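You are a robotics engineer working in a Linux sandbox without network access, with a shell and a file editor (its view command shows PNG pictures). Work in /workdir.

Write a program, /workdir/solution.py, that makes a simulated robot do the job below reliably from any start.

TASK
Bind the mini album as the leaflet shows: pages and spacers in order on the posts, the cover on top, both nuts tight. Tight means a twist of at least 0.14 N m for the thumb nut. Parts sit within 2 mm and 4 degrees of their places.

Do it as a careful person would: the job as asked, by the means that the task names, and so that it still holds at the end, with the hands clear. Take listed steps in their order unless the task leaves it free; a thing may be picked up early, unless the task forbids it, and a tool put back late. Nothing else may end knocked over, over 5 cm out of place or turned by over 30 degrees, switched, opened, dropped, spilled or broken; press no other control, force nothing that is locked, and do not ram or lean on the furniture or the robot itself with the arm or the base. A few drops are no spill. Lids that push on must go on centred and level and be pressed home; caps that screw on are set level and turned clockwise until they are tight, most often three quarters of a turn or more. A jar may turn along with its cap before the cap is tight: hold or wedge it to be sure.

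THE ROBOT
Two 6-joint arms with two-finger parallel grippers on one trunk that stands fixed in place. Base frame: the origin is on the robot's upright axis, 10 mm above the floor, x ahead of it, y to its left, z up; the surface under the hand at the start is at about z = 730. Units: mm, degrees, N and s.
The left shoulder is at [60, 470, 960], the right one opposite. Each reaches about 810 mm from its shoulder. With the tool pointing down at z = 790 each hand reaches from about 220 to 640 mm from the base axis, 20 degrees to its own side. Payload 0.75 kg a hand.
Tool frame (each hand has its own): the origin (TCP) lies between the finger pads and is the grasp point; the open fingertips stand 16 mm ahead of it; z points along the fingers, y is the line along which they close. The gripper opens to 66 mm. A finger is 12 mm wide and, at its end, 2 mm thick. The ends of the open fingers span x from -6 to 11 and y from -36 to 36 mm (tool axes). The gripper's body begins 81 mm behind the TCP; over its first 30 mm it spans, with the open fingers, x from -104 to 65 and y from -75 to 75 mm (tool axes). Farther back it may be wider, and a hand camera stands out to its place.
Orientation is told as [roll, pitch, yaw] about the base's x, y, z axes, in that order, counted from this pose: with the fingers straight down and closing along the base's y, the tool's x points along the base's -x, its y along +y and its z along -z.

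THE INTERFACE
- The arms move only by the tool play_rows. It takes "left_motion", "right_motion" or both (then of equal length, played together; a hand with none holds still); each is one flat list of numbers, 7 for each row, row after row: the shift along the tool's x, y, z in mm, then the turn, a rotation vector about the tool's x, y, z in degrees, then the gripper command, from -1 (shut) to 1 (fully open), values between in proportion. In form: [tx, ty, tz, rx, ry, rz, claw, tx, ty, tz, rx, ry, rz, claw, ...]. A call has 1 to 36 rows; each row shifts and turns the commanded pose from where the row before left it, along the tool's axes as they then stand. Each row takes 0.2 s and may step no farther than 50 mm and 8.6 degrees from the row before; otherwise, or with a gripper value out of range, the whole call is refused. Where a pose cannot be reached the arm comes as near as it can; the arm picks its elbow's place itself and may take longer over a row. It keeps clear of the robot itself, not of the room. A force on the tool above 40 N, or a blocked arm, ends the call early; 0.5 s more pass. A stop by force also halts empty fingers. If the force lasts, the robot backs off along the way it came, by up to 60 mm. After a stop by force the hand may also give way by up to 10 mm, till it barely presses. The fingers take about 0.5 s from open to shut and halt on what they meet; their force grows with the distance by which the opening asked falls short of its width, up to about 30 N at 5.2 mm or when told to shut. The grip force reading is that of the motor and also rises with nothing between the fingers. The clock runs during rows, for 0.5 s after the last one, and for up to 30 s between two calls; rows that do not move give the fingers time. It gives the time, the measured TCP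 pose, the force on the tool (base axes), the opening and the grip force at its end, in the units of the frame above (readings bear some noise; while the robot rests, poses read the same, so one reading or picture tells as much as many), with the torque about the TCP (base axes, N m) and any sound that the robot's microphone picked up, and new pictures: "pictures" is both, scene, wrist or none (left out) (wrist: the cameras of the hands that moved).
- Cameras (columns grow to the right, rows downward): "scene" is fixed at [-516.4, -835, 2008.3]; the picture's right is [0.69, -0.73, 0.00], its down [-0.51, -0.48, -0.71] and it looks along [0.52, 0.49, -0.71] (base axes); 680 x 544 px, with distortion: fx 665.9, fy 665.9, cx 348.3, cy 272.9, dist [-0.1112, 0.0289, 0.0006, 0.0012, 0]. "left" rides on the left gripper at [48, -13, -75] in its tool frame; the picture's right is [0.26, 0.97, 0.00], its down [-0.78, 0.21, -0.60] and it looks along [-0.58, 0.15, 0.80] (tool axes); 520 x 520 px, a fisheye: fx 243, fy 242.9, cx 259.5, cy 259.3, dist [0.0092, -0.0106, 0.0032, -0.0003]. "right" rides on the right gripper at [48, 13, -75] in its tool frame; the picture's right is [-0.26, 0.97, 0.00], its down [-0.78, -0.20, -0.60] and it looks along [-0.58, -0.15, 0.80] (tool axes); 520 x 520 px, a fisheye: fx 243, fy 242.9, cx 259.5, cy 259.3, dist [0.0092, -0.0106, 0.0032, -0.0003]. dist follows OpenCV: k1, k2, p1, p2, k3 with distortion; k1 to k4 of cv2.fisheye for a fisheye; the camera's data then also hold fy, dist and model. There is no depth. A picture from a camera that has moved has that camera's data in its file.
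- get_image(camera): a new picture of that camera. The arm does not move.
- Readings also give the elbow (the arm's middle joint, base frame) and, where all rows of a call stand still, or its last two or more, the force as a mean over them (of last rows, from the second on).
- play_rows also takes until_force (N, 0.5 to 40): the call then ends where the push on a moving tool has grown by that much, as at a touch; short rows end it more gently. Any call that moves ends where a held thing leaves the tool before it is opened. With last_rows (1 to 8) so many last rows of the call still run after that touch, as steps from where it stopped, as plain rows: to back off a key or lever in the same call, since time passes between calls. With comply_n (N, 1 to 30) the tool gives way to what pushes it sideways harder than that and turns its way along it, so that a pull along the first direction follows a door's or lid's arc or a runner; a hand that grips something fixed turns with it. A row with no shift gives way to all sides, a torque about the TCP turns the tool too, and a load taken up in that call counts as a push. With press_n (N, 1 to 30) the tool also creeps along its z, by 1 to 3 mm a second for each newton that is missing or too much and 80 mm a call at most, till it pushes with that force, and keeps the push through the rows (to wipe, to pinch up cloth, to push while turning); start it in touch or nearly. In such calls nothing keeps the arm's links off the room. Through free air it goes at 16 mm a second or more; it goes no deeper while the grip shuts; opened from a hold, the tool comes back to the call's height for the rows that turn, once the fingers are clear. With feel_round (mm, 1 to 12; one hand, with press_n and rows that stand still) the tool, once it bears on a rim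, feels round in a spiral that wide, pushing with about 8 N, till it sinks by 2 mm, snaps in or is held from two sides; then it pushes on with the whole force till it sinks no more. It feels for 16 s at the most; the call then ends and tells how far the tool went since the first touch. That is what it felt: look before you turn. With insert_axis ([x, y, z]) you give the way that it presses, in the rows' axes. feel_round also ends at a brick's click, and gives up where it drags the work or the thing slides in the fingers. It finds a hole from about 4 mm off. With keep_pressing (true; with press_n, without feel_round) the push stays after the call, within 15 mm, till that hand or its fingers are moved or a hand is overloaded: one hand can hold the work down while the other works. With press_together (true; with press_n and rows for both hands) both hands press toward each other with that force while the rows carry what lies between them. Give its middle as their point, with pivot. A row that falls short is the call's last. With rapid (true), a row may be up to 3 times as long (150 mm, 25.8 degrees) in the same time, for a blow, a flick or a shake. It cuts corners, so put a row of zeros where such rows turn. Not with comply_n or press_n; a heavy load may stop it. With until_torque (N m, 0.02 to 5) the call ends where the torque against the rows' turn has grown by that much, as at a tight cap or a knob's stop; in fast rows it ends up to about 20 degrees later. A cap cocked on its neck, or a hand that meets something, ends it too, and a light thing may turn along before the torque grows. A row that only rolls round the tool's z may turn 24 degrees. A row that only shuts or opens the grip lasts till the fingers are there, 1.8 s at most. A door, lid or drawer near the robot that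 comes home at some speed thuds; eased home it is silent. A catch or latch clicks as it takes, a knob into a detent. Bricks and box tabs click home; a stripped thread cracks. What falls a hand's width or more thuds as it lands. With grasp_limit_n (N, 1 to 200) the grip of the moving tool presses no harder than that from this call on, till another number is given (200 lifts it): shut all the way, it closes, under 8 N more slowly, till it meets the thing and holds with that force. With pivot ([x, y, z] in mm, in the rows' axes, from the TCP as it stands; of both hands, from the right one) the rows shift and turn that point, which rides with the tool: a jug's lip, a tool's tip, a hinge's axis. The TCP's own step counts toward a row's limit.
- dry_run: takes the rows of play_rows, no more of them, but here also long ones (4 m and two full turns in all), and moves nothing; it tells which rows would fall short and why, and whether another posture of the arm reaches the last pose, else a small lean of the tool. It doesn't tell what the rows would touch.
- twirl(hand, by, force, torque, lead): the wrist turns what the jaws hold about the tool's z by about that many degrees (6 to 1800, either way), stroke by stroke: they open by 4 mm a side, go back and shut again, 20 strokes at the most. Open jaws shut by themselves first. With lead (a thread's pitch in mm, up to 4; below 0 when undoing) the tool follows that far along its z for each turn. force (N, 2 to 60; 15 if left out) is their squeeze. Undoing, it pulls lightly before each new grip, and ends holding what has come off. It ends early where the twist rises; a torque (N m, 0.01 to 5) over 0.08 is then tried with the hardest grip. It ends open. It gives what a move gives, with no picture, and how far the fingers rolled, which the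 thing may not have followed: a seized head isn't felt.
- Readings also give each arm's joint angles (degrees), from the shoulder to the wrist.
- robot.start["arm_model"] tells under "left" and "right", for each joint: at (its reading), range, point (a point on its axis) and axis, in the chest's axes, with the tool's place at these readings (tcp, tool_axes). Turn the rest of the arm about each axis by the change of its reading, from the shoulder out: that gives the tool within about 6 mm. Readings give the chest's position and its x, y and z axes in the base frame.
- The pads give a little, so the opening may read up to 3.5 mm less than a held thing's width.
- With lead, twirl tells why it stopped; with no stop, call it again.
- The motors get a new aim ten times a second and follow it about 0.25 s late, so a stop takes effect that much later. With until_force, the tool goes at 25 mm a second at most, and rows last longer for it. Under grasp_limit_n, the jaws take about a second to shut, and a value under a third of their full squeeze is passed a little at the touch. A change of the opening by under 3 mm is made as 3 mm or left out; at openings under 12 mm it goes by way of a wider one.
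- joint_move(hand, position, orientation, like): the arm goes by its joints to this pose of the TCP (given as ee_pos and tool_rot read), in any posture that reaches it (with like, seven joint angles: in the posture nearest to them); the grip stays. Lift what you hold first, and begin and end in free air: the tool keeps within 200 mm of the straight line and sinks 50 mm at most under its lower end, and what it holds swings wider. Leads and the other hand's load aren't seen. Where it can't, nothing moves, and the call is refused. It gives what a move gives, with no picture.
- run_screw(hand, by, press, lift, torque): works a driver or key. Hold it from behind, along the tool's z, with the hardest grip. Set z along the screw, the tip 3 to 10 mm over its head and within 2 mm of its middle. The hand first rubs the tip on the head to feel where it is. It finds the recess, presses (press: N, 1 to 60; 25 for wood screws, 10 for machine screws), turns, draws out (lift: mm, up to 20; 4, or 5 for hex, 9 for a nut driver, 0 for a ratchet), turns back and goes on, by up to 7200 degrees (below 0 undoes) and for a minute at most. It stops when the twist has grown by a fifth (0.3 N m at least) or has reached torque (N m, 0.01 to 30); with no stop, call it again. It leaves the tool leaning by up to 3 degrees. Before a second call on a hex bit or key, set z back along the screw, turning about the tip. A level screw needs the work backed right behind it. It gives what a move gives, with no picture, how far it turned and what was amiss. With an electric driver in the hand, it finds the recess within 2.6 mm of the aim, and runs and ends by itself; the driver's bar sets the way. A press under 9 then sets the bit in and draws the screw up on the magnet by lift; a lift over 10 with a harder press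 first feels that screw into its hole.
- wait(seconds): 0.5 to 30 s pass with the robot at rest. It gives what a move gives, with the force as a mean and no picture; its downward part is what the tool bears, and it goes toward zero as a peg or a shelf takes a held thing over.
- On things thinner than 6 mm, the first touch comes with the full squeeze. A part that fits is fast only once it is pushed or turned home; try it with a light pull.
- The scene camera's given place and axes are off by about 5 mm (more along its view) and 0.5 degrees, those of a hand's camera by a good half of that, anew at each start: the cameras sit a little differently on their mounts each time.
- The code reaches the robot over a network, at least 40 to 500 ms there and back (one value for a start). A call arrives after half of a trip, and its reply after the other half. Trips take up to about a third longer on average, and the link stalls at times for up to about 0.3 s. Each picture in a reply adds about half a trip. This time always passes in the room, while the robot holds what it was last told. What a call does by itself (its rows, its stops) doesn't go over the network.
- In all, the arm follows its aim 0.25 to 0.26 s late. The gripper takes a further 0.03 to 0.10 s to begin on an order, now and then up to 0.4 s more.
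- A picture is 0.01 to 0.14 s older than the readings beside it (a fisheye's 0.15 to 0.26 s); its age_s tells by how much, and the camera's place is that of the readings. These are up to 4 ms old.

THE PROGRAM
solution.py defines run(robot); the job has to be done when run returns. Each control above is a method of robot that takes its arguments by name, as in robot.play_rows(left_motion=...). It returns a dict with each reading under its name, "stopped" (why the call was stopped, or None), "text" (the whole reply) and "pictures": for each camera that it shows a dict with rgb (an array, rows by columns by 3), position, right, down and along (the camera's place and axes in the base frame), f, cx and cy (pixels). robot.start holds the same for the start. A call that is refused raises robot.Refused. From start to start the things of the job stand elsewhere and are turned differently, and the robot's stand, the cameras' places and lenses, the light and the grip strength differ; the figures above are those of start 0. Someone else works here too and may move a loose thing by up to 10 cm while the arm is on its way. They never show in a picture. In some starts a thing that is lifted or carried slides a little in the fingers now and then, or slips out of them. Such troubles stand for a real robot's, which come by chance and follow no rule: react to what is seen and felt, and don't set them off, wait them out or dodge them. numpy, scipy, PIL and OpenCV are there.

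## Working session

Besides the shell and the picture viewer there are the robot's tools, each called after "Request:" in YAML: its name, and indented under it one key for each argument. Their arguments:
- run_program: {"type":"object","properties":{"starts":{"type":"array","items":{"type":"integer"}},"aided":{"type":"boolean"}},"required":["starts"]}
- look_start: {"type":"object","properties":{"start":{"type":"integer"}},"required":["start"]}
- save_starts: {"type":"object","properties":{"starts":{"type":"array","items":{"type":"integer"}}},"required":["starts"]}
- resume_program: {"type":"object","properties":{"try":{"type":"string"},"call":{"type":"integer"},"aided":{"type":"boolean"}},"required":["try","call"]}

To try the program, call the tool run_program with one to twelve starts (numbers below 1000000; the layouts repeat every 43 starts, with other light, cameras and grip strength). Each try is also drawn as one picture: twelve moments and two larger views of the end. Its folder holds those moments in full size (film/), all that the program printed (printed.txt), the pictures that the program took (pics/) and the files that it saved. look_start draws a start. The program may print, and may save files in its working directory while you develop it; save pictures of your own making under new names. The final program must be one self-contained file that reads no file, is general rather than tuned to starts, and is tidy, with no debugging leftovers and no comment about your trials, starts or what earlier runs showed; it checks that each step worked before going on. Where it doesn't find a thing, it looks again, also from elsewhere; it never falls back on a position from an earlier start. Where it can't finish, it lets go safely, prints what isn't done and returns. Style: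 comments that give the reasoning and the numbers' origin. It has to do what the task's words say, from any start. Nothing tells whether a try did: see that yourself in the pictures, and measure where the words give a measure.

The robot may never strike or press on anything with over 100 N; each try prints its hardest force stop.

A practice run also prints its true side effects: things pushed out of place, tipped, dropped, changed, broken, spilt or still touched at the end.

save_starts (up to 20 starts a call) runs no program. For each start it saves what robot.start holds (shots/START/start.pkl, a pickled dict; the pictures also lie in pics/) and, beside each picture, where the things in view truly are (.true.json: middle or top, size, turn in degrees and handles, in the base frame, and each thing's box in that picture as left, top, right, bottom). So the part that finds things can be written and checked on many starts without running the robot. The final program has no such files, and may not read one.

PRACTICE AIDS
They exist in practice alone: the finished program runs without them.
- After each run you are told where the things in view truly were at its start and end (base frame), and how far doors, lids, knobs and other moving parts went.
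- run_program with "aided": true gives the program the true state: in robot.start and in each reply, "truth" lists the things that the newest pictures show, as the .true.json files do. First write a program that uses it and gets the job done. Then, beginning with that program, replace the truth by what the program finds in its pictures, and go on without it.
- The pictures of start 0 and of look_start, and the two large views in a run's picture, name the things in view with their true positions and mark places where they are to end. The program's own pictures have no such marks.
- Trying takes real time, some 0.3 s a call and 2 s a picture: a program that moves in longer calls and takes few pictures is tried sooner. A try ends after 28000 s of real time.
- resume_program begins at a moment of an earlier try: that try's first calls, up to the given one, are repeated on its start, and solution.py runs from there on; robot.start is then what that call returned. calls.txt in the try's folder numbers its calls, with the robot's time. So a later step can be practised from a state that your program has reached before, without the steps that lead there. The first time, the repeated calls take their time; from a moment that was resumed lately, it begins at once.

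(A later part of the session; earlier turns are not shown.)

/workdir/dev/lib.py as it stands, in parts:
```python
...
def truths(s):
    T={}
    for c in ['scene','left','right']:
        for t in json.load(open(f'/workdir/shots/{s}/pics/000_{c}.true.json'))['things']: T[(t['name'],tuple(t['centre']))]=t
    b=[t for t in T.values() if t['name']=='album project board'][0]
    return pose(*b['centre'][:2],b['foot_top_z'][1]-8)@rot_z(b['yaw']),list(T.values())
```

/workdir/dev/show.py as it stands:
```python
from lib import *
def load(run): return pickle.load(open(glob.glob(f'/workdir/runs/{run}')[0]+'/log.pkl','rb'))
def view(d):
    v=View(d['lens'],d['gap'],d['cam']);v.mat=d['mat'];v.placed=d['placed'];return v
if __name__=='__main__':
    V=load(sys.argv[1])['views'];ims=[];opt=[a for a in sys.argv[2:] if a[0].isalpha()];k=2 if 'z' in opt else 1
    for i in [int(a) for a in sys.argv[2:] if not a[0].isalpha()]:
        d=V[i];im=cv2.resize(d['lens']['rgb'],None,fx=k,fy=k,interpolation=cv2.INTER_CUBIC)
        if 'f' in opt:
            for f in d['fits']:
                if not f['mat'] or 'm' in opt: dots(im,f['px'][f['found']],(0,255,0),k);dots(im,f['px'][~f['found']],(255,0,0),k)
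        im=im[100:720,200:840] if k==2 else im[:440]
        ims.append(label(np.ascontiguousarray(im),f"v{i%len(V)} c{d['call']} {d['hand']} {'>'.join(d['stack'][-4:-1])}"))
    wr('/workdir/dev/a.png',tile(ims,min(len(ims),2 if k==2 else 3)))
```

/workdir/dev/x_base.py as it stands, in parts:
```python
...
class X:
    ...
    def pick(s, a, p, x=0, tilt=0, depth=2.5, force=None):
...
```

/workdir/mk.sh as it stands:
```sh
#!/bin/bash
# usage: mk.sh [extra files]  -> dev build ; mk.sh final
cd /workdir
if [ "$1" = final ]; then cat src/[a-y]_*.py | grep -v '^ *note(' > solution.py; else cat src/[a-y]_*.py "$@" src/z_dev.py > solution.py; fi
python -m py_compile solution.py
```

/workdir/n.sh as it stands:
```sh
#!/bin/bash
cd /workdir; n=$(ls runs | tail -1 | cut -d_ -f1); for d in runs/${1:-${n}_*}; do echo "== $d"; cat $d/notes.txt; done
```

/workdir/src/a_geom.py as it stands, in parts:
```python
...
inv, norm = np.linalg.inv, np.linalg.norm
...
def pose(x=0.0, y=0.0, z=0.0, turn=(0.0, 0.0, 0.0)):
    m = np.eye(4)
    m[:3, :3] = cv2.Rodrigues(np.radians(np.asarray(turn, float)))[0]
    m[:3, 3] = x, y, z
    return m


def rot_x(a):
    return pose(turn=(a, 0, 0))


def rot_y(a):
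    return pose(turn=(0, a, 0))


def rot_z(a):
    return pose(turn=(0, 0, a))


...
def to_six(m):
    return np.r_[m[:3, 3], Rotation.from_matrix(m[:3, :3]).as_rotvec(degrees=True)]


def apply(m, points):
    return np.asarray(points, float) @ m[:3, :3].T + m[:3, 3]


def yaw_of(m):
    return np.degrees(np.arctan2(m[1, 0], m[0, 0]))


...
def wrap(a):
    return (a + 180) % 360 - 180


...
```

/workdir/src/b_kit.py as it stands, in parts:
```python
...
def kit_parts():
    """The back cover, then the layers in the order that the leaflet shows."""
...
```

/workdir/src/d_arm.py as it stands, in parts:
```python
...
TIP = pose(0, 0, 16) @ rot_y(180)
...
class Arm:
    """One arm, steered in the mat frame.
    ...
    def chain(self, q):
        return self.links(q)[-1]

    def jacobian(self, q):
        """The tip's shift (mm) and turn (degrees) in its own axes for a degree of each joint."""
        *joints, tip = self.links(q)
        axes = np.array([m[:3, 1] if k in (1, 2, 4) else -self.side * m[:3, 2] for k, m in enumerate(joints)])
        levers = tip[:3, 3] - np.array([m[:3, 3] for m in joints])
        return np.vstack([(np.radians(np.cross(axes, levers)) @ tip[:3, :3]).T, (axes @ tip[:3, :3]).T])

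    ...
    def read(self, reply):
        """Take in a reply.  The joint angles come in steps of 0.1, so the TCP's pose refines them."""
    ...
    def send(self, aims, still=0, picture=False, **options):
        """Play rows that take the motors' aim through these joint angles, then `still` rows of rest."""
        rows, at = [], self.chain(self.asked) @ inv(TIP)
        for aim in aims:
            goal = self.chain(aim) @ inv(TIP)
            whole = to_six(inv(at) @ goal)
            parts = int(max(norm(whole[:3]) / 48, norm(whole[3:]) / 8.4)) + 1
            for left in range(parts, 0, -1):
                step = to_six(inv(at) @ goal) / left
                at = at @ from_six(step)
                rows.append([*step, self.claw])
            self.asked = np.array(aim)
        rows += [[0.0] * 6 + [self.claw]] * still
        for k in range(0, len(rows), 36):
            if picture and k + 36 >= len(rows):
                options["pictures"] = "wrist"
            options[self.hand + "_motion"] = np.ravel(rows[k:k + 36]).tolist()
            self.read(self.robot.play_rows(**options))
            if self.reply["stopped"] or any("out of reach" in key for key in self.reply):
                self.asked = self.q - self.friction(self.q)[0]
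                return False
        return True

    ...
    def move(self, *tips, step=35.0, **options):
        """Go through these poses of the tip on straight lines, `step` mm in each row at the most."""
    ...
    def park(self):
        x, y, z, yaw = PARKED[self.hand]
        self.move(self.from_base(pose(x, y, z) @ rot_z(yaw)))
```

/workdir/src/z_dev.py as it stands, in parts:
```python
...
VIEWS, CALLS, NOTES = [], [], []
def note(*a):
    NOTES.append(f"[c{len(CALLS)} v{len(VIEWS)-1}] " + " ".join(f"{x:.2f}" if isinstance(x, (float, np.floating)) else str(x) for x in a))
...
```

```bash
cd /workdir && ./n.sh
```

```text
== runs/016_start2
[c27 v-1] plain5   [1.38 0.68 1.71] [1.09 0.77 1.52 0.03 0.18 0.1 ] plunge [ 0.35  0.12 -1.47] [0.43 0.28 0.47] [0.65 0.13 1.12]
[c51 v-1] plain15  [2.98 0.94 2.85] [0.84 0.5  0.68 0.02 0.17 0.06] plunge [-0.22 -0.04 -2.14] [0.58 0.1  0.5 ] [0.26 0.33 1.  ]
[c75 v-1] slow     [ 0.97  1.24 -2.61] [1.14 0.56 2.2  0.03 0.23 0.09] plunge [ 0.37  0.04 -1.06] [0.39 0.09 0.48] [0.27 0.08 0.33]
[c99 v-1] side     [  1.18   1.91 -11.42] [0.63 0.64 1.28 0.03 0.12 0.1 ] plunge [ 0.21 -0.15 -0.77] [0.44 0.16 0.4 ] [0.53 0.09 0.33]
[c123 v-1] side-    [ 0.29  3.38 -6.87] [0.63 0.71 0.9  0.05 0.06 0.11] plunge [-0.23 -0.07 -1.29] [0.27 0.12 1.08] [0.53 0.1  1.41]
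[c147 v-1] jump     [  0.81   3.61 -10.38] [0.96 0.96 1.83 0.02 0.2  0.07] plunge [ 0.29 -0.09 -0.42] [0.39 0.14 0.54] [0.35 0.06 0.51]
[c171 v-1] cdither  [ 1.08  3.35 -7.2 ] [0.85 0.93 1.21 0.04 0.17 0.09] plunge [ 0.19  0.02 -1.19] [0.82 0.26 1.37] [0.58 0.07 0.65]
[c195 v-1] roll     [ 1.65  3.89 -6.99] [1.04 0.63 0.76 0.06 0.17 0.16] plunge [ 0.22  0.02 -1.38] [0.93 0.13 1.18] [0.28 0.12 0.94]
[c195 v-1] cpu 1.08
== runs/016_start4
[c27 v-1] plain5   [-1.59 -1.37 -0.74] [1.21 0.4  1.01 0.02 0.23 0.07] plunge [ 0.58 -0.02 -0.91] [0.5  0.14 0.39] [0.53 0.15 0.77]
[c51 v-1] plain15  [ 0.06 -0.78  1.55] [0.91 0.69 1.07 0.01 0.1  0.01] plunge [-0.06  0.   -2.47] [0.48 0.1  0.84] [0.33 0.1  0.35]
[c75 v-1] slow     [-0.67 -0.6  -3.28] [0.91 0.71 2.11 0.05 0.21 0.04] plunge [ 0.38 -0.03 -1.71] [0.43 0.1  0.97] [0.54 0.12 0.92]
[c99 v-1] side     [ -0.65   1.17 -11.47] [0.91 0.52 1.81 0.05 0.18 0.06] plunge [ 0.15 -0.09 -0.64] [0.58 0.13 0.7 ] [0.34 0.29 0.54]
[c123 v-1] side-    [-1.95  1.6  -8.31] [0.61 0.65 0.7  0.03 0.12 0.06] plunge [ 0.17 -0.02 -0.92] [0.61 0.13 0.77] [0.76 0.1  0.73]
[c147 v-1] jump     [ -0.12   2.03 -11.54] [1.54 1.06 1.93 0.06 0.2  0.08] plunge [ 0.07 -0.12 -0.97] [0.48 0.07 0.66] [0.68 0.13 0.85]
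[c171 v-1] cdither  [-0.11  2.41 -7.7 ] [0.69 1.03 0.97 0.06 0.15 0.09] plunge [ 0.34 -0.02 -1.1 ] [0.49 0.09 0.38] [0.76 0.22 1.2 ]
[c195 v-1] roll     [ 0.28  2.24 -7.54] [0.8  0.6  1.   0.02 0.2  0.13] plunge [ 0.31 -0.01 -1.78] [0.36 0.15 0.88] [0.73 0.08 1.23]
[c195 v-1] cpu 1.08
```

```bash
cd /workdir && cat > dev/x2.py <<'E'
def run(robot):
    a = Arm(robot, 'right'); b = Arm(robot, 'left'); b.park(); a.park()
    T = pose(330, -20, 900) @ rot_z(60)
    a.move(pose(0,0,60)@T, T)
    def rows(R): a.read(robot.play_rows(right_motion=[float(x) for r in R for x in list(r)+[1]]))
    I = np.eye(6); Z = np.zeros(6); S = np.array([10, 10, -30, 0, 0, 0.])
    fin = [S, Z, I[5] * 4, Z, -I[5] * 4, -S / 2, -S / 2, Z]
    for i in range(6):
        t = a.tip; rows(fin); note('none', to_six(inv(t) @ a.tip))
    for ax in (1, 2, 5):
        for d in (.04, .14, .24, .36, .46, .64, 1.16)[:3 if ax == 5 else 7]:
            t = a.tip; rows([I[ax] * d] * 25 + [-I[ax] * d * 25] + fin); note(ax, d, to_six(inv(t) @ a.tip))
E
./mk.sh dev/x2.py
```

```text
(no output)
```

Request:
run_program:
  starts: [2]

```text
start 2: the program ran to its end; ended at 147 s after 26 calls; force stops 0; side effects: none; picture: runs/017_start2/film.png
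truly, at the start (base frame, mm): album back cover middle [484.0, -11.0, 771.0], turned -93.0 degrees; album page middle [521.0, -218.0, 759.0], turned -93.0 degrees; spacer strip middle [373.0, 199.0, 757.0], turned -93.0 degrees; album page middle [450.0, 195.0, 759.0], turned -93.0 degrees; spacer strip middle [354.0, -211.0, 757.0], turned -93.0 degrees; album page middle [540.0, 191.0, 757.0], turned -93.0 degrees; album front cover middle [434.0, -214.0, 757.0], turned -93.0 degrees; thumb nut middle [273.0, -202.0, 755.0], turned 172.0 degrees; thumb nut middle [323.0, 217.0, 755.0], turned -27.0 degrees; album project board middle [424.0, -9.0, 747.0], turned -93.0 degrees
truly, at the end (base frame, mm): album back cover middle [484.0, -11.0, 771.0], turned -93.0 degrees; album page middle [521.0, -218.0, 759.0], turned -93.0 degrees; spacer strip middle [373.0, 199.0, 757.0], turned -93.0 degrees; album page middle [450.0, 195.0, 759.0], turned -93.0 degrees; spacer strip middle [354.0, -211.0, 757.0], turned -93.0 degrees; album page middle [540.0, 191.0, 757.0], turned -93.0 degrees; album front cover middle [434.0, -214.0, 757.0], turned -93.0 degrees; thumb nut middle [273.0, -202.0, 755.0], turned 172.0 degrees; thumb nut middle [323.0, 217.0, 755.0], turned -27.0 degrees; album project board middle [424.0, -9.0, 747.0], turned -93.0 degrees; album leaflet middle [761.0, -91.0, 872.0], turned -98.0 degrees
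```

```bash
cd /workdir && ./n.sh; sed -n 10,11p runs/017_start2/calls.txt | cut -c1-300
```

```text
== runs/017_start2
[c4 v-1] none [-1.14  3.95  0.25  0.06  0.07 -0.1 ]
[c5 v-1] none [-1.03 -1.1  -4.46 -0.    0.87  0.04]
[c6 v-1] none [ 0.57  0.4  -0.01 -0.   -0.15  0.04]
[c7 v-1] none [ 0.99 -0.34  2.38  0.   -0.34 -0.07]
[c8 v-1] none [-0.05  1.46  0.3  -0.    0.06 -0.18]
[c9 v-1] none [-0.2   1.49 -1.23  0.03  0.14  0.06]
[c10 v-1] 1 0.04 [-0.01 -3.47  0.14 -0.03 -0.02 -0.  ]
[c11 v-1] 1 0.14 [-1.64  0.05 -1.79  0.01  0.34  0.01]
[c12 v-1] 1 0.24 [ 2.76 -1.39  2.19  0.19 -0.69  0.13]
[c13 v-1] 1 0.36 [-3.09  0.06 -0.72  0.01  0.42 -0.04]
[c14 v-1] 1 0.46 [ 1.39 -0.    1.52 -0.03 -0.04  0.02]
[c15 v-1] 1 0.64 [ 0.7  -0.   -1.01 -0.03  0.18  0.07]
[c16 v-1] 1 1.16 [ 0.04  0.57  1.44  0.04 -0.54 -0.13]
[c17 v-1] 2 0.04 [-1.31 -0.21  0.45 -0.05  0.54  0.08]
[c18 v-1] 2 0.14 [-0.29  0.01 -0.33  0.    0.06  0.  ]
[c19 v-1] 2 0.24 [ 0.68  1.56  2.94 -0.01 -0.34 -0.01]
[c20 v-1] 2 0.36 [ 0.31  0.01 -1.08  0.   -0.08  0.02]
[c21 v-1] 2 0.46 [-0.16  0.32 -3.09  0.01  0.46 -0.05]
[c22 v-1] 2 0.64 [ 1.03 -1.56  2.   -0.   -0.13 -0.04]
[c23 v-1] 2 1.16 [-2.95  0.39  0.11  0.   -0.02  0.05]
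[c24 v-1] 5 0.04 [ 0.89  0.8  -0.96 -0.02 -0.17  0.03]
[c25 v-1] 5 0.14 [ 0.59  0.21 -1.39  0.08  0.07 -0.02]
[c26 v-1] 5 0.24 [-0.53 -0.12  1.01  0.    0.17 -0.01]
[c26 v-1] cpu 0.16
10 28.6 s play_rows
11 35.9 s play_rows
```

```bash
cd /workdir && python - <<'E'
s=open('src/d_arm.py').read()
s=s.replace("""                step = to_six(inv(at) @ goal) / left
""","""                step = to_six(inv(at) @ goal) / left
                step = np.r_[step[:3].round(1), step[3:].round(2)]      # as the robot takes them
""")
open('src/d_arm.py','w').write(s)
E
cat > dev/x2.py <<'E'
def run(robot):
    a = Arm(robot, 'right'); b = Arm(robot, 'left'); b.park(); a.park()
    T = pose(330, -20, 800) @ rot_z(60)
    a.move(pose(0,0,60)@T, T)
    rng = np.random.default_rng(0); e1 = np.eye(6)[1]; tol = np.array([.4, .4, 1.2, .6, .6, .25])
    def test(name, gain, kick, rows=2, wrist=0, n=9):
        N = []; Z = []; S = []; E0 = []
        for i in range(n):
            G = pose(*rng.normal(0, 5, 2), 0) @ T
            a.move(pose(-60, 0, 20) @ G, pose(0, 0, 14) @ G, pose(0, 0, 8) @ G, pose(0, 0, 5) @ G, pose(0, 0, 3) @ G, still=1); tr = []
            for k in range(14):
                e = to_six(inv(a.tip) @ G); tr.append(e)
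                if (abs(e) < tol * [1, 1, 9, 1, 1, 1]).all() and e[2] > -1.2: break
                d = gain * e + kick * np.clip(e / tol, -1, 1) ** 3 * [1, 1, 0, 0, 0, .2]
                d[2] = min(0, .6 * e[2]); d[3:5] *= .5
                if wrist: d[4] -= wrist * np.degrees(d[0] / 216)
                dq = np.linalg.solve(a.jacobian(a.q), d)
                a.send([a.asked + dq * (j + 1) / rows for j in range(rows)])
            N.append(k); Z.append(-e[2]); E0.append(tr[0])
            if i < 2: note('    x', np.array(tr)[:, 0].round(1), 'y', np.array(tr)[:, 1].round(1))
        note(f'{name:8}', N, np.mean(N), np.array(Z).round(1), np.mean(E0, 0)[:3], np.std(E0, 0)[:3])
    test('A', 1, 0)
    test('B', .6, .5)
    test('C', .6, 1.0)
    test('D', .6, .5, wrist=.6)
    test('E', .6, .5, rows=5)
E
./mk.sh dev/x2.py
```

```text
(no output)
```

Request:
run_program:
  starts: [2,4]

```text
start 2: the program ran to its end; ended at 546 s after 445 calls; force stops 0; side effects: none; picture: runs/018_start2/film.png
truly, at the start (base frame, mm): album back cover middle [484.0, -11.0, 771.0], turned -93.0 degrees; album page middle [521.0, -218.0, 759.0], turned -93.0 degrees; spacer strip middle [373.0, 199.0, 757.0], turned -93.0 degrees; album page middle [450.0, 195.0, 759.0], turned -93.0 degrees; spacer strip middle [354.0, -211.0, 757.0], turned -93.0 degrees; album page middle [540.0, 191.0, 757.0], turned -93.0 degrees; album front cover middle [434.0, -214.0, 757.0], turned -93.0 degrees; thumb nut middle [273.0, -202.0, 755.0], turned 172.0 degrees; thumb nut middle [323.0, 217.0, 755.0], turned -27.0 degrees; album project board middle [424.0, -9.0, 747.0], turned -93.0 degrees
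truly, at the end (base frame, mm): album back cover middle [484.0, -11.0, 771.0], turned -93.0 degrees; album page middle [521.0, -218.0, 759.0], turned -93.0 degrees; spacer strip middle [373.0, 199.0, 757.0], turned -93.0 degrees; album page middle [450.0, 195.0, 759.0], turned -93.0 degrees; spacer strip middle [354.0, -211.0, 757.0], turned -93.0 degrees; album page middle [540.0, 191.0, 757.0], turned -93.0 degrees; album front cover middle [434.0, -214.0, 757.0], turned -93.0 degrees; thumb nut middle [273.0, -202.0, 755.0], turned 172.0 degrees; thumb nut middle [323.0, 217.0, 755.0], turned -27.0 degrees; album project board middle [424.0, -9.0, 747.0], turned -93.0 degrees; album leaflet middle [761.0, -91.0, 872.0], turned -98.0 degrees

start 4: the program ran to its end; ended at 622 s after 462 calls; force stops 0; side effects: none; picture: runs/018_start4/film.png
truly, at the start (base frame, mm): album back cover middle [488.0, 20.0, 764.0], turned -76.0 degrees; album page middle [585.0, -167.0, 752.0], turned -76.0 degrees; spacer strip middle [321.0, 188.0, 750.0], turned -76.0 degrees; album page middle [395.0, 207.0, 752.0], turned -76.0 degrees; spacer strip middle [423.0, -209.0, 750.0], turned -76.0 degrees; album page middle [482.0, 230.0, 750.0], turned -76.0 degrees; album front cover middle [501.0, -189.0, 750.0], turned -76.0 degrees; thumb nut middle [316.0, -126.0, 747.0], turned -164.0 degrees; thumb nut middle [339.0, -160.0, 747.0], turned 20.0 degrees; album project board middle [430.0, 5.0, 740.0], turned -76.0 degrees
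truly, at the end (base frame, mm): album back cover middle [488.0, 20.0, 764.0], turned -76.0 degrees; album page middle [585.0, -167.0, 752.0], turned -76.0 degrees; spacer strip middle [321.0, 188.0, 750.0], turned -76.0 degrees; album page middle [395.0, 207.0, 752.0], turned -76.0 degrees; spacer strip middle [423.0, -209.0, 750.0], turned -76.0 degrees; album page middle [482.0, 230.0, 750.0], turned -76.0 degrees; album front cover middle [501.0, -189.0, 750.0], turned -76.0 degrees; thumb nut middle [316.0, -126.0, 747.0], turned -164.0 degrees; thumb nut middle [339.0, -160.0, 747.0], turned 20.0 degrees; album project board middle [430.0, 5.0, 740.0], turned -76.0 degrees
```

```bash
cd /workdir; ./n.sh
```

```text
== runs/018_start2
[c18 v-1]     x [ 1.3  1.5 -1.3 -1.2  0.1  0.1 -0.6  0.7  1.2  1.1  1.1 -0.3 -0.3 -0.9] y [-1.3 -1.3 -0.9 -0.9 -0.8  0.7  0.6  0.4  0.6  1.9 -0.9 -0.8 -0.8 -1. ]
[c29 v-1]     x [ 2.4 -2.2  0.1  0.2  0.2  0.1  0.1  0.1  0.1 -0.3 -0.2] y [-2.7 -1.3 -0.5  0.7  1.1  1.9 -0.6 -0.7 -0.6 -0.6 -0.1]
[c79 v-1] A        [13, 10, 7, 3, 4, 6, 1, 8, 13] 7.22 [-4.1 -3.8 -1.6 -1.  -3.9 -4.3 -0.2 -3.6 -3.7] [ 0.3  -0.81 -1.85] [1.87 1.68 1.46]
[c83 v-1]     x [-0.3 -0.  -1.5 -0.3] y [ 0.3  0.  -0.1 -0.1]
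[c98 v-1]     x [ 2.   0.2 -0.4 -0.4 -0.7  1.   0.6  0.6 -1.2 -1.2  1.3  1.3  0.8 -0.9] y [-0.4 -0.7 -0.7 -0.7 -1.1  0.1  0.1  0.1 -0.1 -0.1 -0.  -0.1  0.1  0.4]
[c172 v-1] B        [3, 13, 13, 13, 4, 13, 4, 13, 3] 8.78 [-2.  -2.3 -4.7 -4.5 -2.4 -3.6 -1.8 -0.2  0.7] [ 0.15 -0.49 -2.01] [1.47 0.95 0.91]
[c182 v-1]     x [-0.2 -0.9 -0.4  1.9  2.4  0.2 -0.1 -1.3 -1.3  0.1] y [-0.4 -0.3 -0.6 -0.6  0.4  0.5  0.5 -0.  -0.  -0. ]
[c197 v-1]     x [ 0.8  0.8 -1.1 -1.  -1.   2.5  2.2 -1.7 -0.1 -0.1 -0.1 -0.1 -2.2  2.4] y [-0.7 -0.9 -0.8  1.7  1.7  1.3  0.  -0.5 -0.6 -0.5  0.9  1.1  0.6  0. ]
[c288 v-1] C        [9, 13, 13, 11, 13, 7, 10, 13, 13] 11.33 [-4.4 -7.7 -3.6 -1.6 -4.1 -5.6 -1.5 -3.6 -2. ] [ 0.   -0.71 -2.32] [2.03 1.21 1.5 ]
[c291 v-1]     x [1.3 1.1 0.4] y [ 0.1 -0.1 -0. ]
[c306 v-1]     x [-1.6 -0.5 -0.2  0.4  0.4  0.4  0.8  0.3 -0.7 -0.9 -0.9  1.3  1.6  1.6] y [-1.1  0.1 -0.4 -0.6  0.5  0.4  0.3  0.4  0.6 -0.  -0.  -0.2 -0.2 -0.1]
[c355 v-1] D        [2, 13, 3, 4, 5, 3, 10, 3, 13] 6.22 [-0.5 -4.6  0.3 -0.3 -0.3  0.7 -2.5  0.4 -3.4] [ 0.09 -0.76 -1.86] [1.4  1.17 1.93]
[c370 v-1]     x [ 2.7  1.5  0.1 -1.2 -0.9  1.2  1.5  1.5 -1.3 -1.3 -1.4 -0.5  1.8  0.8] y [-1.9 -1.8 -0.4 -0.1  0.  -0.2  0.4  0.5  0.3  1.  -0.5 -0.5 -0.5 -0. ]
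[c383 v-1]     x [ 1.6  1.6 -1.  -1.5  2.   2.  -0.4 -0.5 -0.5 -0.7  2.   1.1  0. ] y [-1.3 -1.5 -0.7  0.8  0.7  0.5 -0.2 -0.3 -0.3 -0.4 -0.3 -0.4 -0.3]
[c445 v-1] E        [13, 12, 4, 1, 13, 13, 4, 11, 7] 8.67 [-4.7 -4.1 -1.8  1.  -4.6 -2.6 -0.9 -2.  -0.8] [ 0.87 -0.59 -1.38] [1.1  1.36 1.43]
[c445 v-1] cpu 2.16
== runs/018_start4
[c11 v-1]     x [ 5.9 -1.  -1.  -1.2  0.4  1.5  1.8  0.3] y [ 0.4 -1.1 -1.  -1.  -0.8 -0.2 -0.1 -0.1]
[c26 v-1]     x [ 4.1 -2.2 -2.   1.8  2.1  0.6  0.5 -1.  -1.  -1.5  0.6  0.4  0.4  0.4] y [-1.8 -1.8 -1.8 -0.3  1.1  1.1  1.1  1.1  1.1  0.1 -0.6 -0.5 -0.5 -0.5]
[c81 v-1] A        [7, 13, 3, 13, 6, 4, 7, 2, 12] 7.44 [-6.2 -7.1 -0.1 -8.6 -1.3 -2.7 -5.3 -0.7 -4. ] [ 1.18 -0.55 -1.58] [3.04 0.96 1.88]
[c92 v-1]     x [-3.4 -4.  -2.6  1.9  2.2 -0.7 -1.3 -0.3 -0.3 -0.3  0.3] y [ 0.1  0.1  0.1 -0.1 -0.1 -0.1 -0.  -0.  -0.  -0.   0.2]
[c98 v-1]     x [ 3.5  1.2 -0.  -1.  -1.1 -0.3] y [-0.3 -0.6 -0.4 -0.3 -0.3 -0.3]
[c170 v-1] B        [10, 5, 3, 10, 9, 13, 2, 13, 13] 8.67 [-2.3 -2.4 -1.7 -2.1 -2.1 -2.5  0.3 -7.2 -4.5] [ 0.55 -0.46 -1.61] [2.53 1.11 2.02]
[c175 v-1]     x [-3.8 -0.5  1.6  1.6  0.2] y [ 2.2 -1.7 -1.8 -1.3 -0.2]
[c190 v-1]     x [-1.5 -1.9 -3.4  0.9  1.1  0.3  0.  -0.  -0.8 -1.2  1.6  1.7 -0.8 -1.7] y [-1.  -0.8 -1.3  0.4  0.5  0.6  0.7 -0.8 -1.4 -0.8 -0.1  0.   0.6  0.7]
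[c282 v-1] C        [4, 13, 13, 13, 13, 1, 13, 13, 13] 10.67 [ -2.3  -2.5 -13.9  -7.1  -7.   -1.4  -3.2  -4.2  -6.9] [-0.18 -0.15 -2.35] [2.57 1.23 1.91]
[c285 v-1]     x [-3.1 -1.9  0.1] y [-0.1 -0.5 -0.4]
[c295 v-1]     x [ 1.1  1.1 -1.7 -0.7 -0.5  0.8  0.8  0.5  0.4 -0.2] y [-2.7 -2.8 -0.5  1.6  1.8  1.8  0.8 -0.4 -0.3 -0.2]
[c367 v-1] D        [2, 9, 11, 13, 12, 0, 2, 12, 13] 8.22 [ 0.6 -2.6 -1.3 -1.8 -2.8  0.9 -0.4 -1.4 -3.2] [ 0.09 -0.9  -1.83] [1.75 1.02 1.07]
[c382 v-1]     x [-1.1 -1.2  1.   1.4  1.4  0.6 -0.  -1.2 -1.2 -0.5  0.6  0.6  0.7  0.5] y [-3.  -2.8 -0.2  0.4  1.4  1.4  0.9 -1.8 -1.7 -1.4  0.1  0.1  0.1  0.1]
[c397 v-1]     x [ 0.3 -0.  -2.  -1.1  1.2  1.2  1.   0.8 -0.8 -1.6 -0.9  1.5  1.5 -0.2] y [-1.5 -1.5 -0.4 -0.2 -0.4  0.   0.7  0.8  0.8  0.8  0.2 -0.5 -0.5 -0.5]
[c462 v-1] E        [13, 13, 6, 4, 13, 3, 13, 13, 3] 9.00 [-2.9 -3.  -4.  -1.4 -2.2 -1.1 -8.2 -7.4 -2.6] [ 0.25 -0.54 -1.83] [1.5  1.52 1.59]
[c462 v-1] cpu 2.24
```

```bash
cd /workdir/dev; cat > w5.py <<'E'
from lib import *
class R: pass
for s in range(30):
    B,T=truths(s);r=R();r.start=pickle.load(open(f"/workdir/shots/{s}/start.pkl",'rb'));o=[]
    for h,p in(('right',kit_parts()[1]),('left',kit_parts()[5]),('left',kit_parts()[0]),('right',kit_parts()[0])):
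        a=Arm(r,h);row=[]
        for x,roll in((0,0),(0,5),(30,0),(30,5),(60,0)):
            for lean in range(0,61,2):
                tip=B@p.slot@rot_z(0 if h=='left' else 180)@pose(-x,0,-3)@rot_x(roll*a.side)@rot_y(-lean)
                if norm(apply(tip,[0,0,215.75])-a.shoulder)<595: break
            row.append(lean)
        o.append(row)
    L=[t for t in T if t['name']=='album leaflet']
    if max(o[0][0],o[1][0],min(o[2][0],o[3][0]))>12 or L: print(s,round(B[2,3]),o[0],o[1],min(o[2:]),[(apply(inv(B),t['centre']).round(),t['size'],round(wrap(t['yaw']-yaw_of(B))),t['tilt']) for t in L])
E
python w5.py; cd ..; cat > dev/x2.py <<'E'
def run(robot):
    a = Arm(robot, 'right'); b = Arm(robot, 'left'); b.park(); a.park()
    for yaw, gap in ((90, 66), (90, 30), (0, 30), (180, 30)):
        a.claw = gap / 33 - 1
        a.move(pose(360, -50, 900) @ rot_z(yaw))
        for z in (735, 750, 790):
            at = a.chain(a.asked) @ inv(TIP); rows = []
            for x in range(340, 180, -5):
                g = pose(x, -50, z) @ rot_z(yaw) @ inv(TIP); rows += [*to_six(inv(at) @ g), a.claw]; at = g
            note(yaw, gap, z, robot.dry_run(right_motion=[float(x) for x in rows])['text'][:330])
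E
./mk.sh dev/x2.py
```

```text
0 739 [0, 0, 0, 0, 0] [0, 0, 0, 0, 0] [0, 0, 0, 0, 0] [(array([ 73., 363., 124.]), [420.0, 193.0, 265.0], -1, 0)]
4 741 [16, 0, 6, 0, 0] [0, 0, 0, 0, 0] [10, 6, 2, 0, 0] []
6 743 [0, 0, 0, 0, 0] [0, 0, 0, 0, 0] [0, 0, 0, 0, 0] [(array([ 44., 355., 124.]), [420.0, 193.0, 265.0], -6, 0)]
7 750 [0, 0, 0, 0, 0] [0, 0, 0, 0, 0] [0, 0, 0, 0, 0] [(array([-98., 328., 123.]), [420.0, 193.0, 265.0], 3, 0)]
9 753 [0, 0, 0, 0, 0] [0, 0, 0, 0, 0] [6, 2, 0, 0, 0] [(array([-23., 336., 123.]), [420.0, 193.0, 265.0], 2, 0)]
11 749 [60, 60, 60, 60, 60] [0, 0, 0, 0, 0] [0, 0, 0, 0, 0] [(array([123., 317., 124.]), [420.0, 193.0, 265.0], 1, 0)]
12 750 [14, 2, 6, 0, 0] [0, 0, 0, 0, 0] [0, 0, 0, 0, 0] [(array([ 13., 326., 124.]), [420.0, 193.0, 265.0], 1, 0)]
15 744 [60, 60, 60, 60, 60] [0, 0, 0, 0, 0] [0, 0, 0, 0, 0] []
16 749 [40, 12, 28, 4, 18] [0, 0, 0, 0, 0] [0, 0, 0, 0, 0] []
17 756 [0, 0, 0, 0, 0] [60, 60, 60, 60, 60] [0, 0, 0, 0, 0] []
18 740 [0, 0, 0, 0, 0] [60, 60, 60, 60, 60] [0, 0, 0, 0, 0] []
19 758 [24, 18, 16, 8, 8] [0, 0, 0, 0, 0] [0, 0, 0, 0, 0] []
20 743 [0, 0, 0, 0, 0] [12, 0, 4, 0, 0] [22, 18, 14, 10, 6] []
22 744 [60, 60, 60, 60, 60] [0, 0, 0, 0, 0] [20, 18, 10, 10, 2] []
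23 745 [0, 0, 0, 0, 0] [8, 0, 0, 0, 0] [0, 0, 0, 0, 0] [(array([-51., 343., 124.]), [420.0, 193.0, 265.0], 14, 0)]
25 757 [46, 32, 34, 22, 26] [0, 0, 0, 0, 0] [0, 0, 0, 0, 0] []
26 741 [0, 0, 0, 0, 0] [22, 8, 14, 0, 6] [0, 0, 0, 0, 0] [(array([-18., 336., 123.]), [420.0, 193.0, 265.0], 12, 0)]
27 755 [0, 0, 0, 0, 0] [10, 0, 2, 0, 0] [16, 12, 8, 4, 0] []
28 752 [0, 0, 0, 0, 0] [0, 0, 0, 0, 0] [18, 10, 10, 2, 2] []
29 747 [0, 0, 0, 0, 0] [0, 0, 0, 0, 0] [10, 8, 2, 0, 0] [(array([ 71., 316., 124.]), [420.0, 193.0, 265.0], 7, 0)]
```

Request:
run_program:
  starts: [0]

```text
start 0: the program ran to its end; ended at 25 s after 18 calls; force stops 0; side effects: none; picture: runs/019_start0/film.png
truly, at the start (base frame, mm): album back cover middle [405.0, -59.0, 763.0], turned -96.0 degrees; album page middle [428.0, -268.0, 750.0], turned -96.0 degrees; spacer strip middle [308.0, 158.0, 749.0], turned -96.0 degrees; album page middle [384.0, 149.0, 750.0], turned -96.0 degrees; spacer strip middle [263.0, -250.0, 749.0], turned -96.0 degrees; album page middle [474.0, 139.0, 749.0], turned -96.0 degrees; album front cover middle [342.0, -259.0, 749.0], turned -96.0 degrees; thumb nut middle [225.0, -124.0, 746.0], turned 36.0 degrees; thumb nut middle [516.0, -92.0, 739.0], turned 86.0 degrees; album project board middle [345.0, -53.0, 739.0], turned -96.0 degrees; scalloped mount middle [453.0, -653.0, 789.0], turned -96.0 degrees; tree layer middle [405.0, -648.0, 789.0], turned -96.0 degrees; grass layer middle [504.0, -659.0, 789.0], turned -96.0 degrees; album leaflet middle [698.0, -164.0, 863.0], turned -97.0 degrees; sky layer middle [548.0, -664.0, 789.0], turned -96.0 degrees; battery light bar middle [359.0, -643.0, 747.0], turned -96.0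 degrees
truly, at the end (base frame, mm): album back cover middle [405.0, -59.0, 763.0], turned -96.0 degrees; album page middle [428.0, -268.0, 750.0], turned -96.0 degrees; spacer strip middle [308.0, 158.0, 749.0], turned -96.0 degrees; album page middle [384.0, 149.0, 750.0], turned -96.0 degrees; spacer strip middle [263.0, -250.0, 749.0], turned -96.0 degrees; album page middle [474.0, 139.0, 749.0], turned -96.0 degrees; album front cover middle [342.0, -259.0, 749.0], turned -96.0 degrees; thumb nut middle [225.0, -124.0, 746.0], turned 36.0 degrees; thumb nut middle [516.0, -92.0, 739.0], turned 86.0 degrees; album project board middle [345.0, -53.0, 739.0], turned -96.0 degrees; album leaflet middle [698.0, -164.0, 863.0], turned -97.0 degrees
```

```bash
cd /workdir && ./n.sh | grep -v '!!' | cut -c1-360
```

```text
== runs/019_start0
[c4 v-1] 90 66 735 right hand would fall short: row 20, 21, 22, 23, 24, 25, 26, 27, 28, 29, 30, 31, 32 (row 20: the arm would meet the robot's body; short by 5.0 mm and 0.0 degrees; no clear posture reaches the last pose from here)
[c5 v-1] 90 66 750 right hand would fall short: row 23, 24, 25, 26, 27, 28, 29, 30, 31, 32 (row 23: the arm would meet the robot's body; short by 4.0 mm and 0.0 degrees; no clear posture reaches the last pose from here)
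[c6 v-1] 90 66 790 right hand would fall short: row 25, 26, 27, 28, 29, 30, 31, 32 (row 25: the arm would meet the robot's body; short by 7.0 mm and 0.0 degrees; no clear posture reaches the last pose from here)
[c8 v-1] 90 30 735 right hand would fall short: row 20, 21, 22, 23, 24, 25, 26, 27, 28, 29, 30, 31, 32 (row 20: the arm would meet the robot's body; short by 6.0 mm and 0.0 degrees; no clear posture reaches the last pose from here)
[c9 v-1] 90 30 750 right hand would fall short: row 27, 28, 29, 30, 31, 32 (row 27: the arm would meet the robot's body; short by 8.0 mm and 0.0 degrees; no clear posture reaches the last pose from here)
[c10 v-1] 90 30 790 right hand would fall short: row 28, 29, 30, 31, 32 (row 28: the arm would meet the robot's body; short by 4.0 mm and 0.0 degrees; no clear posture reaches the last pose from here)
[c12 v-1] 0 30 735 right hand would fall short: row 23, 24, 25, 26, 27, 28, 29, 30, 31, 32 (row 23: the arm would meet the robot's body; short by 6.0 mm and 0.0 degrees; no clear posture reaches the last pose from here; it does with the tool turned by [0.0, 30.0, 0.0] degrees about the base axes)
[c13 v-1] 0 30 750 right hand would fall short: row 29, 30, 31, 32 (row 29: the arm would meet the robot's body; short by 4.0 mm and 0.0 degrees; no clear posture reaches the last pose from here)
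[c14 v-1] 0 30 790 right hand would fall short: row 32 (row 32: the arm would meet the robot's body; short by 8.0 mm and 0.0 degrees; no clear posture reaches the last pose from here)
[c16 v-1] 180 30 735 right hand would fall short: row 30, 31, 32 (row 30: the arm would meet the robot's body; short by 7.0 mm and 0.0 degrees; no clear posture reaches the last pose from here; it does with the tool turned by [-21.0, 21.0, 0.0] degrees about the base axes)
[c17 v-1] 180 30 750 right hand would fall short: row 30, 31, 32 (row 30: the arm would meet the robot's body; short by 7.0 mm and 0.0 degrees; no clear posture reaches the last pose from here; it does with the tool turned by [-21.0, 21.0, 0.0] degrees about the base axes)
[c18 v-1] 180 30 790 right hand would fall short: row 32 (row 32: the arm would meet the robot's body; short by 6.0 mm and 0.0 degrees; no clear posture reaches the last pose from here; it does with the tool turned by [0.0, 15.0, 0.0] degrees about the base axes)
[c18 v-1] cpu 0.11
```

```bash
cd /workdir; cat > dev/x2.py <<'E'
import re
def run(robot):
    s = X(robot); a = s.arms['right']
    for gap in (66, 30):
      a.claw = gap / 33 - 1
      a.move(pose(120, 0, 1000) @ rot_z(83))
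      for lean in (0, 40, 55, 70):
        o = []
        for roll in (0, 45, 90, 135, 170, -45, -90, -135)[:8 if lean else 1]:
            at = a.chain(a.asked) @ inv(TIP); rows = []; zs = [1000] + list(range(935, 830, -3))
            for z in zs:
                g = pose(90, 130, z) @ rot_z(87) @ rot_y(-lean) @ rot_z(roll) @ inv(TIP); rows += [*to_six(inv(at) @ g), a.claw]; at = g
            t = robot.dry_run(right_motion=[float(x) for x in rows])['text']; NOTES.pop()
            m = re.search(r'\(row (\d+): (.{24})', t); o.append((zs[int(m[1]) - 1], m[2][-6:]) if m else t[:40])
        note(gap, lean, o)
    a.park()
    s.pick(s.arms['left'], s.parts[3])
E
./mk.sh dev/x_base.py dev/x2.py
```

```text
(no output)
```

Request:
run_program:
  starts: [3]

```text
start 3: the program ran to its end; ended at 14 s after 6 calls; force stops 0; side effects: none; picture: runs/020_start3/film.png
truly, at the start (base frame, mm): album back cover middle [454.0, 17.0, 773.0], turned -98.0 degrees; album page middle [471.0, -193.0, 761.0], turned -98.0 degrees; spacer strip middle [363.0, 236.0, 759.0], turned -98.0 degrees; album page middle [439.0, 226.0, 761.0], turned -98.0 degrees; spacer strip middle [306.0, -170.0, 759.0], turned -98.0 degrees; album page middle [528.0, 213.0, 759.0], turned -98.0 degrees; album front cover middle [386.0, -181.0, 759.0], turned -98.0 degrees; thumb nut middle [261.0, -69.0, 756.0], turned -134.0 degrees; thumb nut middle [527.0, -195.0, 756.0], turned -22.0 degrees; album project board middle [394.0, 25.0, 749.0], turned -98.0 degrees; tree layer middle [456.0, -579.0, 799.0], turned -98.0 degrees; battery light bar middle [410.0, -573.0, 757.0], turned -98.0 degrees
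truly, at the end (base frame, mm): album back cover middle [454.0, 17.0, 773.0], turned -98.0 degrees; album page middle [471.0, -193.0, 761.0], turned -98.0 degrees; spacer strip middle [363.0, 236.0, 759.0], turned -98.0 degrees; album page middle [439.0, 226.0, 761.0], turned -98.0 degrees; spacer strip middle [306.0, -170.0, 759.0], turned -98.0 degrees; album page middle [528.0, 213.0, 759.0], turned -98.0 degrees; album front cover middle [386.0, -181.0, 759.0], turned -98.0 degrees; thumb nut middle [261.0, -69.0, 756.0], turned -134.0 degrees; thumb nut middle [527.0, -195.0, 756.0], turned -22.0 degrees; tree layer middle [456.0, -579.0, 799.0], turned -98.0 degrees; battery light bar middle [410.0, -573.0, 757.0], turned -98.0 degrees; scalloped mount middle [503.0, -586.0, 800.0], turned -98.0 degrees; grass layer middle [554.0, -593.0, 800.0], turned -98.0 degrees; sky layer middle [598.0, -599.0, 799.0], turned -98.0 degrees; album project board middle [394.0, 25.0, 749.0], turned -98.0 degrees
Traceback (most recent call last):
  File "solution.py", line 784, in run
    try: _run(Spy(robot))
         ~~~~^^^^^^^^^^^^
  File "solution.py", line 733, in run
    a.move(pose(120, 0, 1000) @ rot_z(83))
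    ~~~~~~^^^^^^^^^^^^^^^^^^^^^^^^^^^^^^^^
  File "solution.py", line 657, in move
    raise Trouble("a pose is out of reach")
<run_path>.Trouble: a pose is out of reach
```

```bash
cd /workdir && ./n.sh | cut -c1-260
```

```text
== runs/020_start3
[c3 v0] mat 0.95 [ 391.6    20.68  746.58    3.     -1.18 -103.57]
[c5 v1] mat 0.90 [401.26   8.7  735.22  -2.51  -3.24 -97.95]
[c6 v1] Traceback (most recent call last):
  File "solution.py", line 784, in run
    try: _run(Spy(robot))
         ~~~~^^^^^^^^^^^^
  File "solution.py", line 733, in run
    a.move(pose(120, 0, 1000) @ rot_z(83))
    ~~~~~~^^^^^^^^^^^^^^^^^^^^^^^^^^^^^^^^
  File "solution.py", line 657, in move
    raise Trouble("a pose is out of reach")
<run_path>.Trouble: a pose is out of reach

[c6 v1] cpu 1.18
```

```bash
cd /workdir; sed -i "s/    s = X(robot); a = s.arms\['right'\]/    a = Arm(robot, 'right'); Arm(robot, 'left').park(); a.park()/; s/    s.pick(s.arms\['left'\], s.parts\[3\])/    robot.start = robot.last; s = X(robot); s.pick(s.arms['left'], s.parts[3])/" dev/x2.py; ./mk.sh dev/x_base.py dev/x2.py
```

```text
(no output)
```

Request:
run_program:
  starts: [2]

```text
start 2: the program ran to its end; ended at 41 s after 69 calls; force stops 0; side effects: al yellow is still touched; picture: runs/021_start2/film.png
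truly, at the start (base frame, mm): album back cover middle [484.0, -11.0, 771.0], turned -93.0 degrees; album page middle [521.0, -218.0, 759.0], turned -93.0 degrees; spacer strip middle [373.0, 199.0, 757.0], turned -93.0 degrees; album page middle [450.0, 195.0, 759.0], turned -93.0 degrees; spacer strip middle [354.0, -211.0, 757.0], turned -93.0 degrees; album page middle [540.0, 191.0, 757.0], turned -93.0 degrees; album front cover middle [434.0, -214.0, 757.0], turned -93.0 degrees; thumb nut middle [273.0, -202.0, 755.0], turned 172.0 degrees; thumb nut middle [323.0, 217.0, 755.0], turned -27.0 degrees; album project board middle [424.0, -9.0, 747.0], turned -93.0 degrees
truly, at the end (base frame, mm): album back cover middle [484.0, -11.0, 771.0], turned -93.0 degrees; album page middle [521.0, -218.0, 759.0], turned -93.0 degrees; spacer strip middle [373.0, 199.0, 757.0], turned -93.0 degrees; album page middle [455.0, 196.0, 822.0], turned -93.0 degrees; spacer strip middle [354.0, -211.0, 757.0], turned -93.0 degrees; album page middle [540.0, 191.0, 757.0], turned -93.0 degrees; album front cover middle [434.0, -214.0, 757.0], turned -93.0 degrees; thumb nut middle [273.0, -202.0, 755.0], turned 172.0 degrees; thumb nut middle [323.0, 217.0, 755.0], turned -27.0 degrees; album project board middle [424.0, -9.0, 747.0], turned -93.0 degrees; battery light bar middle [482.0, -586.0, 756.0], turned -93.0 degrees; tree layer middle [529.0, -589.0, 798.0], turned -93.0 degrees; scalloped mount middle [577.0, -591.0, 798.0], turned -93.0 degrees; album leaflet middle [761.0, -91.0, 872.0], turned -98.0 degrees; grass layer middle [627.0, -594.0, 798.0], turned -93.0 degrees
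```

```bash
cd /workdir && ./n.sh | cut -c1-260
```

```text
== runs/021_start2
[c4 v-1] 66 0 [(1000, 'ed; sh')]
[c12 v-1] 66 40 ['every row is in reach', (842, ' the r'), (845, ' the r'), (839, ' the r'), 'every row is in reach', (842, ' the r'), (845, ' the r'), (842, ' the r')]
[c20 v-1] 66 55 ['every row is in reach', (845, ' the r'), (851, ' the r'), (842, ' the r'), (845, ' the r'), (845, ' the r'), (851, ' the r'), (842, ' the r')]
[c28 v-1] 66 70 [(848, ' the r'), (1000, ' that '), (905, ' (1 is'), (905, ' (1 is'), (905, ' (1 is'), (1000, ' that '), (935, ' (1 is'), (935, ' (1 is')]
[c30 v-1] 30 0 [(1000, 'ed; sh')]
[c38 v-1] 30 40 ['every row is in reach', (836, ' the r'), (833, ' the r'), (833, ' the r'), 'every row is in reach', (836, ' the r'), (833, ' the r'), (833, ' the r')]
[c46 v-1] 30 55 ['every row is in reach', (836, ' the r'), (836, ' the r'), (833, ' the r'), (845, ' the r'), (836, ' the r'), (836, ' the r'), (833, ' the r')]
[c54 v-1] 30 70 [(848, ' the r'), (1000, ' that '), (908, ' (1 is'), (905, ' (1 is'), (908, ' (1 is'), (1000, ' that '), (935, ' (1 is'), (935, ' (1 is')]
[c58 v0] mat 0.91 [433.09  -0.09 744.32   0.16   1.22 -88.76]
[c60 v1] mat 0.92 [421.67  -8.68 748.67  -0.58   0.92 -93.05]
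[c62 v2] locate yellow page 0.96 [-0.1   0.04  0.14  0.01 -0.05 -0.06] mat 0.73
[c63 v3] servo [-1.28  3.32  0.35  0.13  0.13  0.1 ] [-1.51  2.77 -1.17  0.09  0.17  0.21] 0.60
[c64 v4] servo [-1.15  1.38 -1.41 -0.14  0.02 -0.03] [-0.97  1.2  -1.17 -0.16 -0.06 -0.08] 0.62
[c65 v5] servo [-0.12 -0.69  0.72  0.12  0.23 -0.11] [ 0.06 -0.41  1.19  0.19  0.22  0.  ] 0.62
[c65 v5] locate yellow page 0.93 [ 0.02 -0.1   0.07 -0.01 -0.01  0.01] mat 0.62
[c66 v6] servo [-0.34 -2.71 -0.14 -0.27  0.   -0.04] [-0.87 -2.72 -1.2  -0.38  0.04 -0.08] 0.56
[c67 v7] servo [ 0.2   0.2   0.04  0.09 -0.11  0.19] [ 0.03  0.41  0.12  0.17 -0.08  0.25] 0.55
[c68 v8] grip 55.90 27.40 [-201.67   21.92    6.61    0.41   -0.13    0.08]
[c68 v8] inhand yellow page 0.92 [ 3.01 -3.45 -2.12  0.45  0.11 -0.03] [0.05 0.02 0.09 0.16 0.06 0.02]
[c69 v9] inhand yellow page 0.89 [ 2.9  -3.49 -1.94  0.45  0.03 -0.05] [0.05 0.02 0.09 0.17 0.06 0.02]
[c69 v9] lifted 55.90 [-205.58   25.59   70.64    0.06   -0.11    0.11]
[c69 v9] cpu 3.27
```

```bash
cd /workdir && python dev/show.py '014*2' 22 27 f m z
```

```text
(no output)
```

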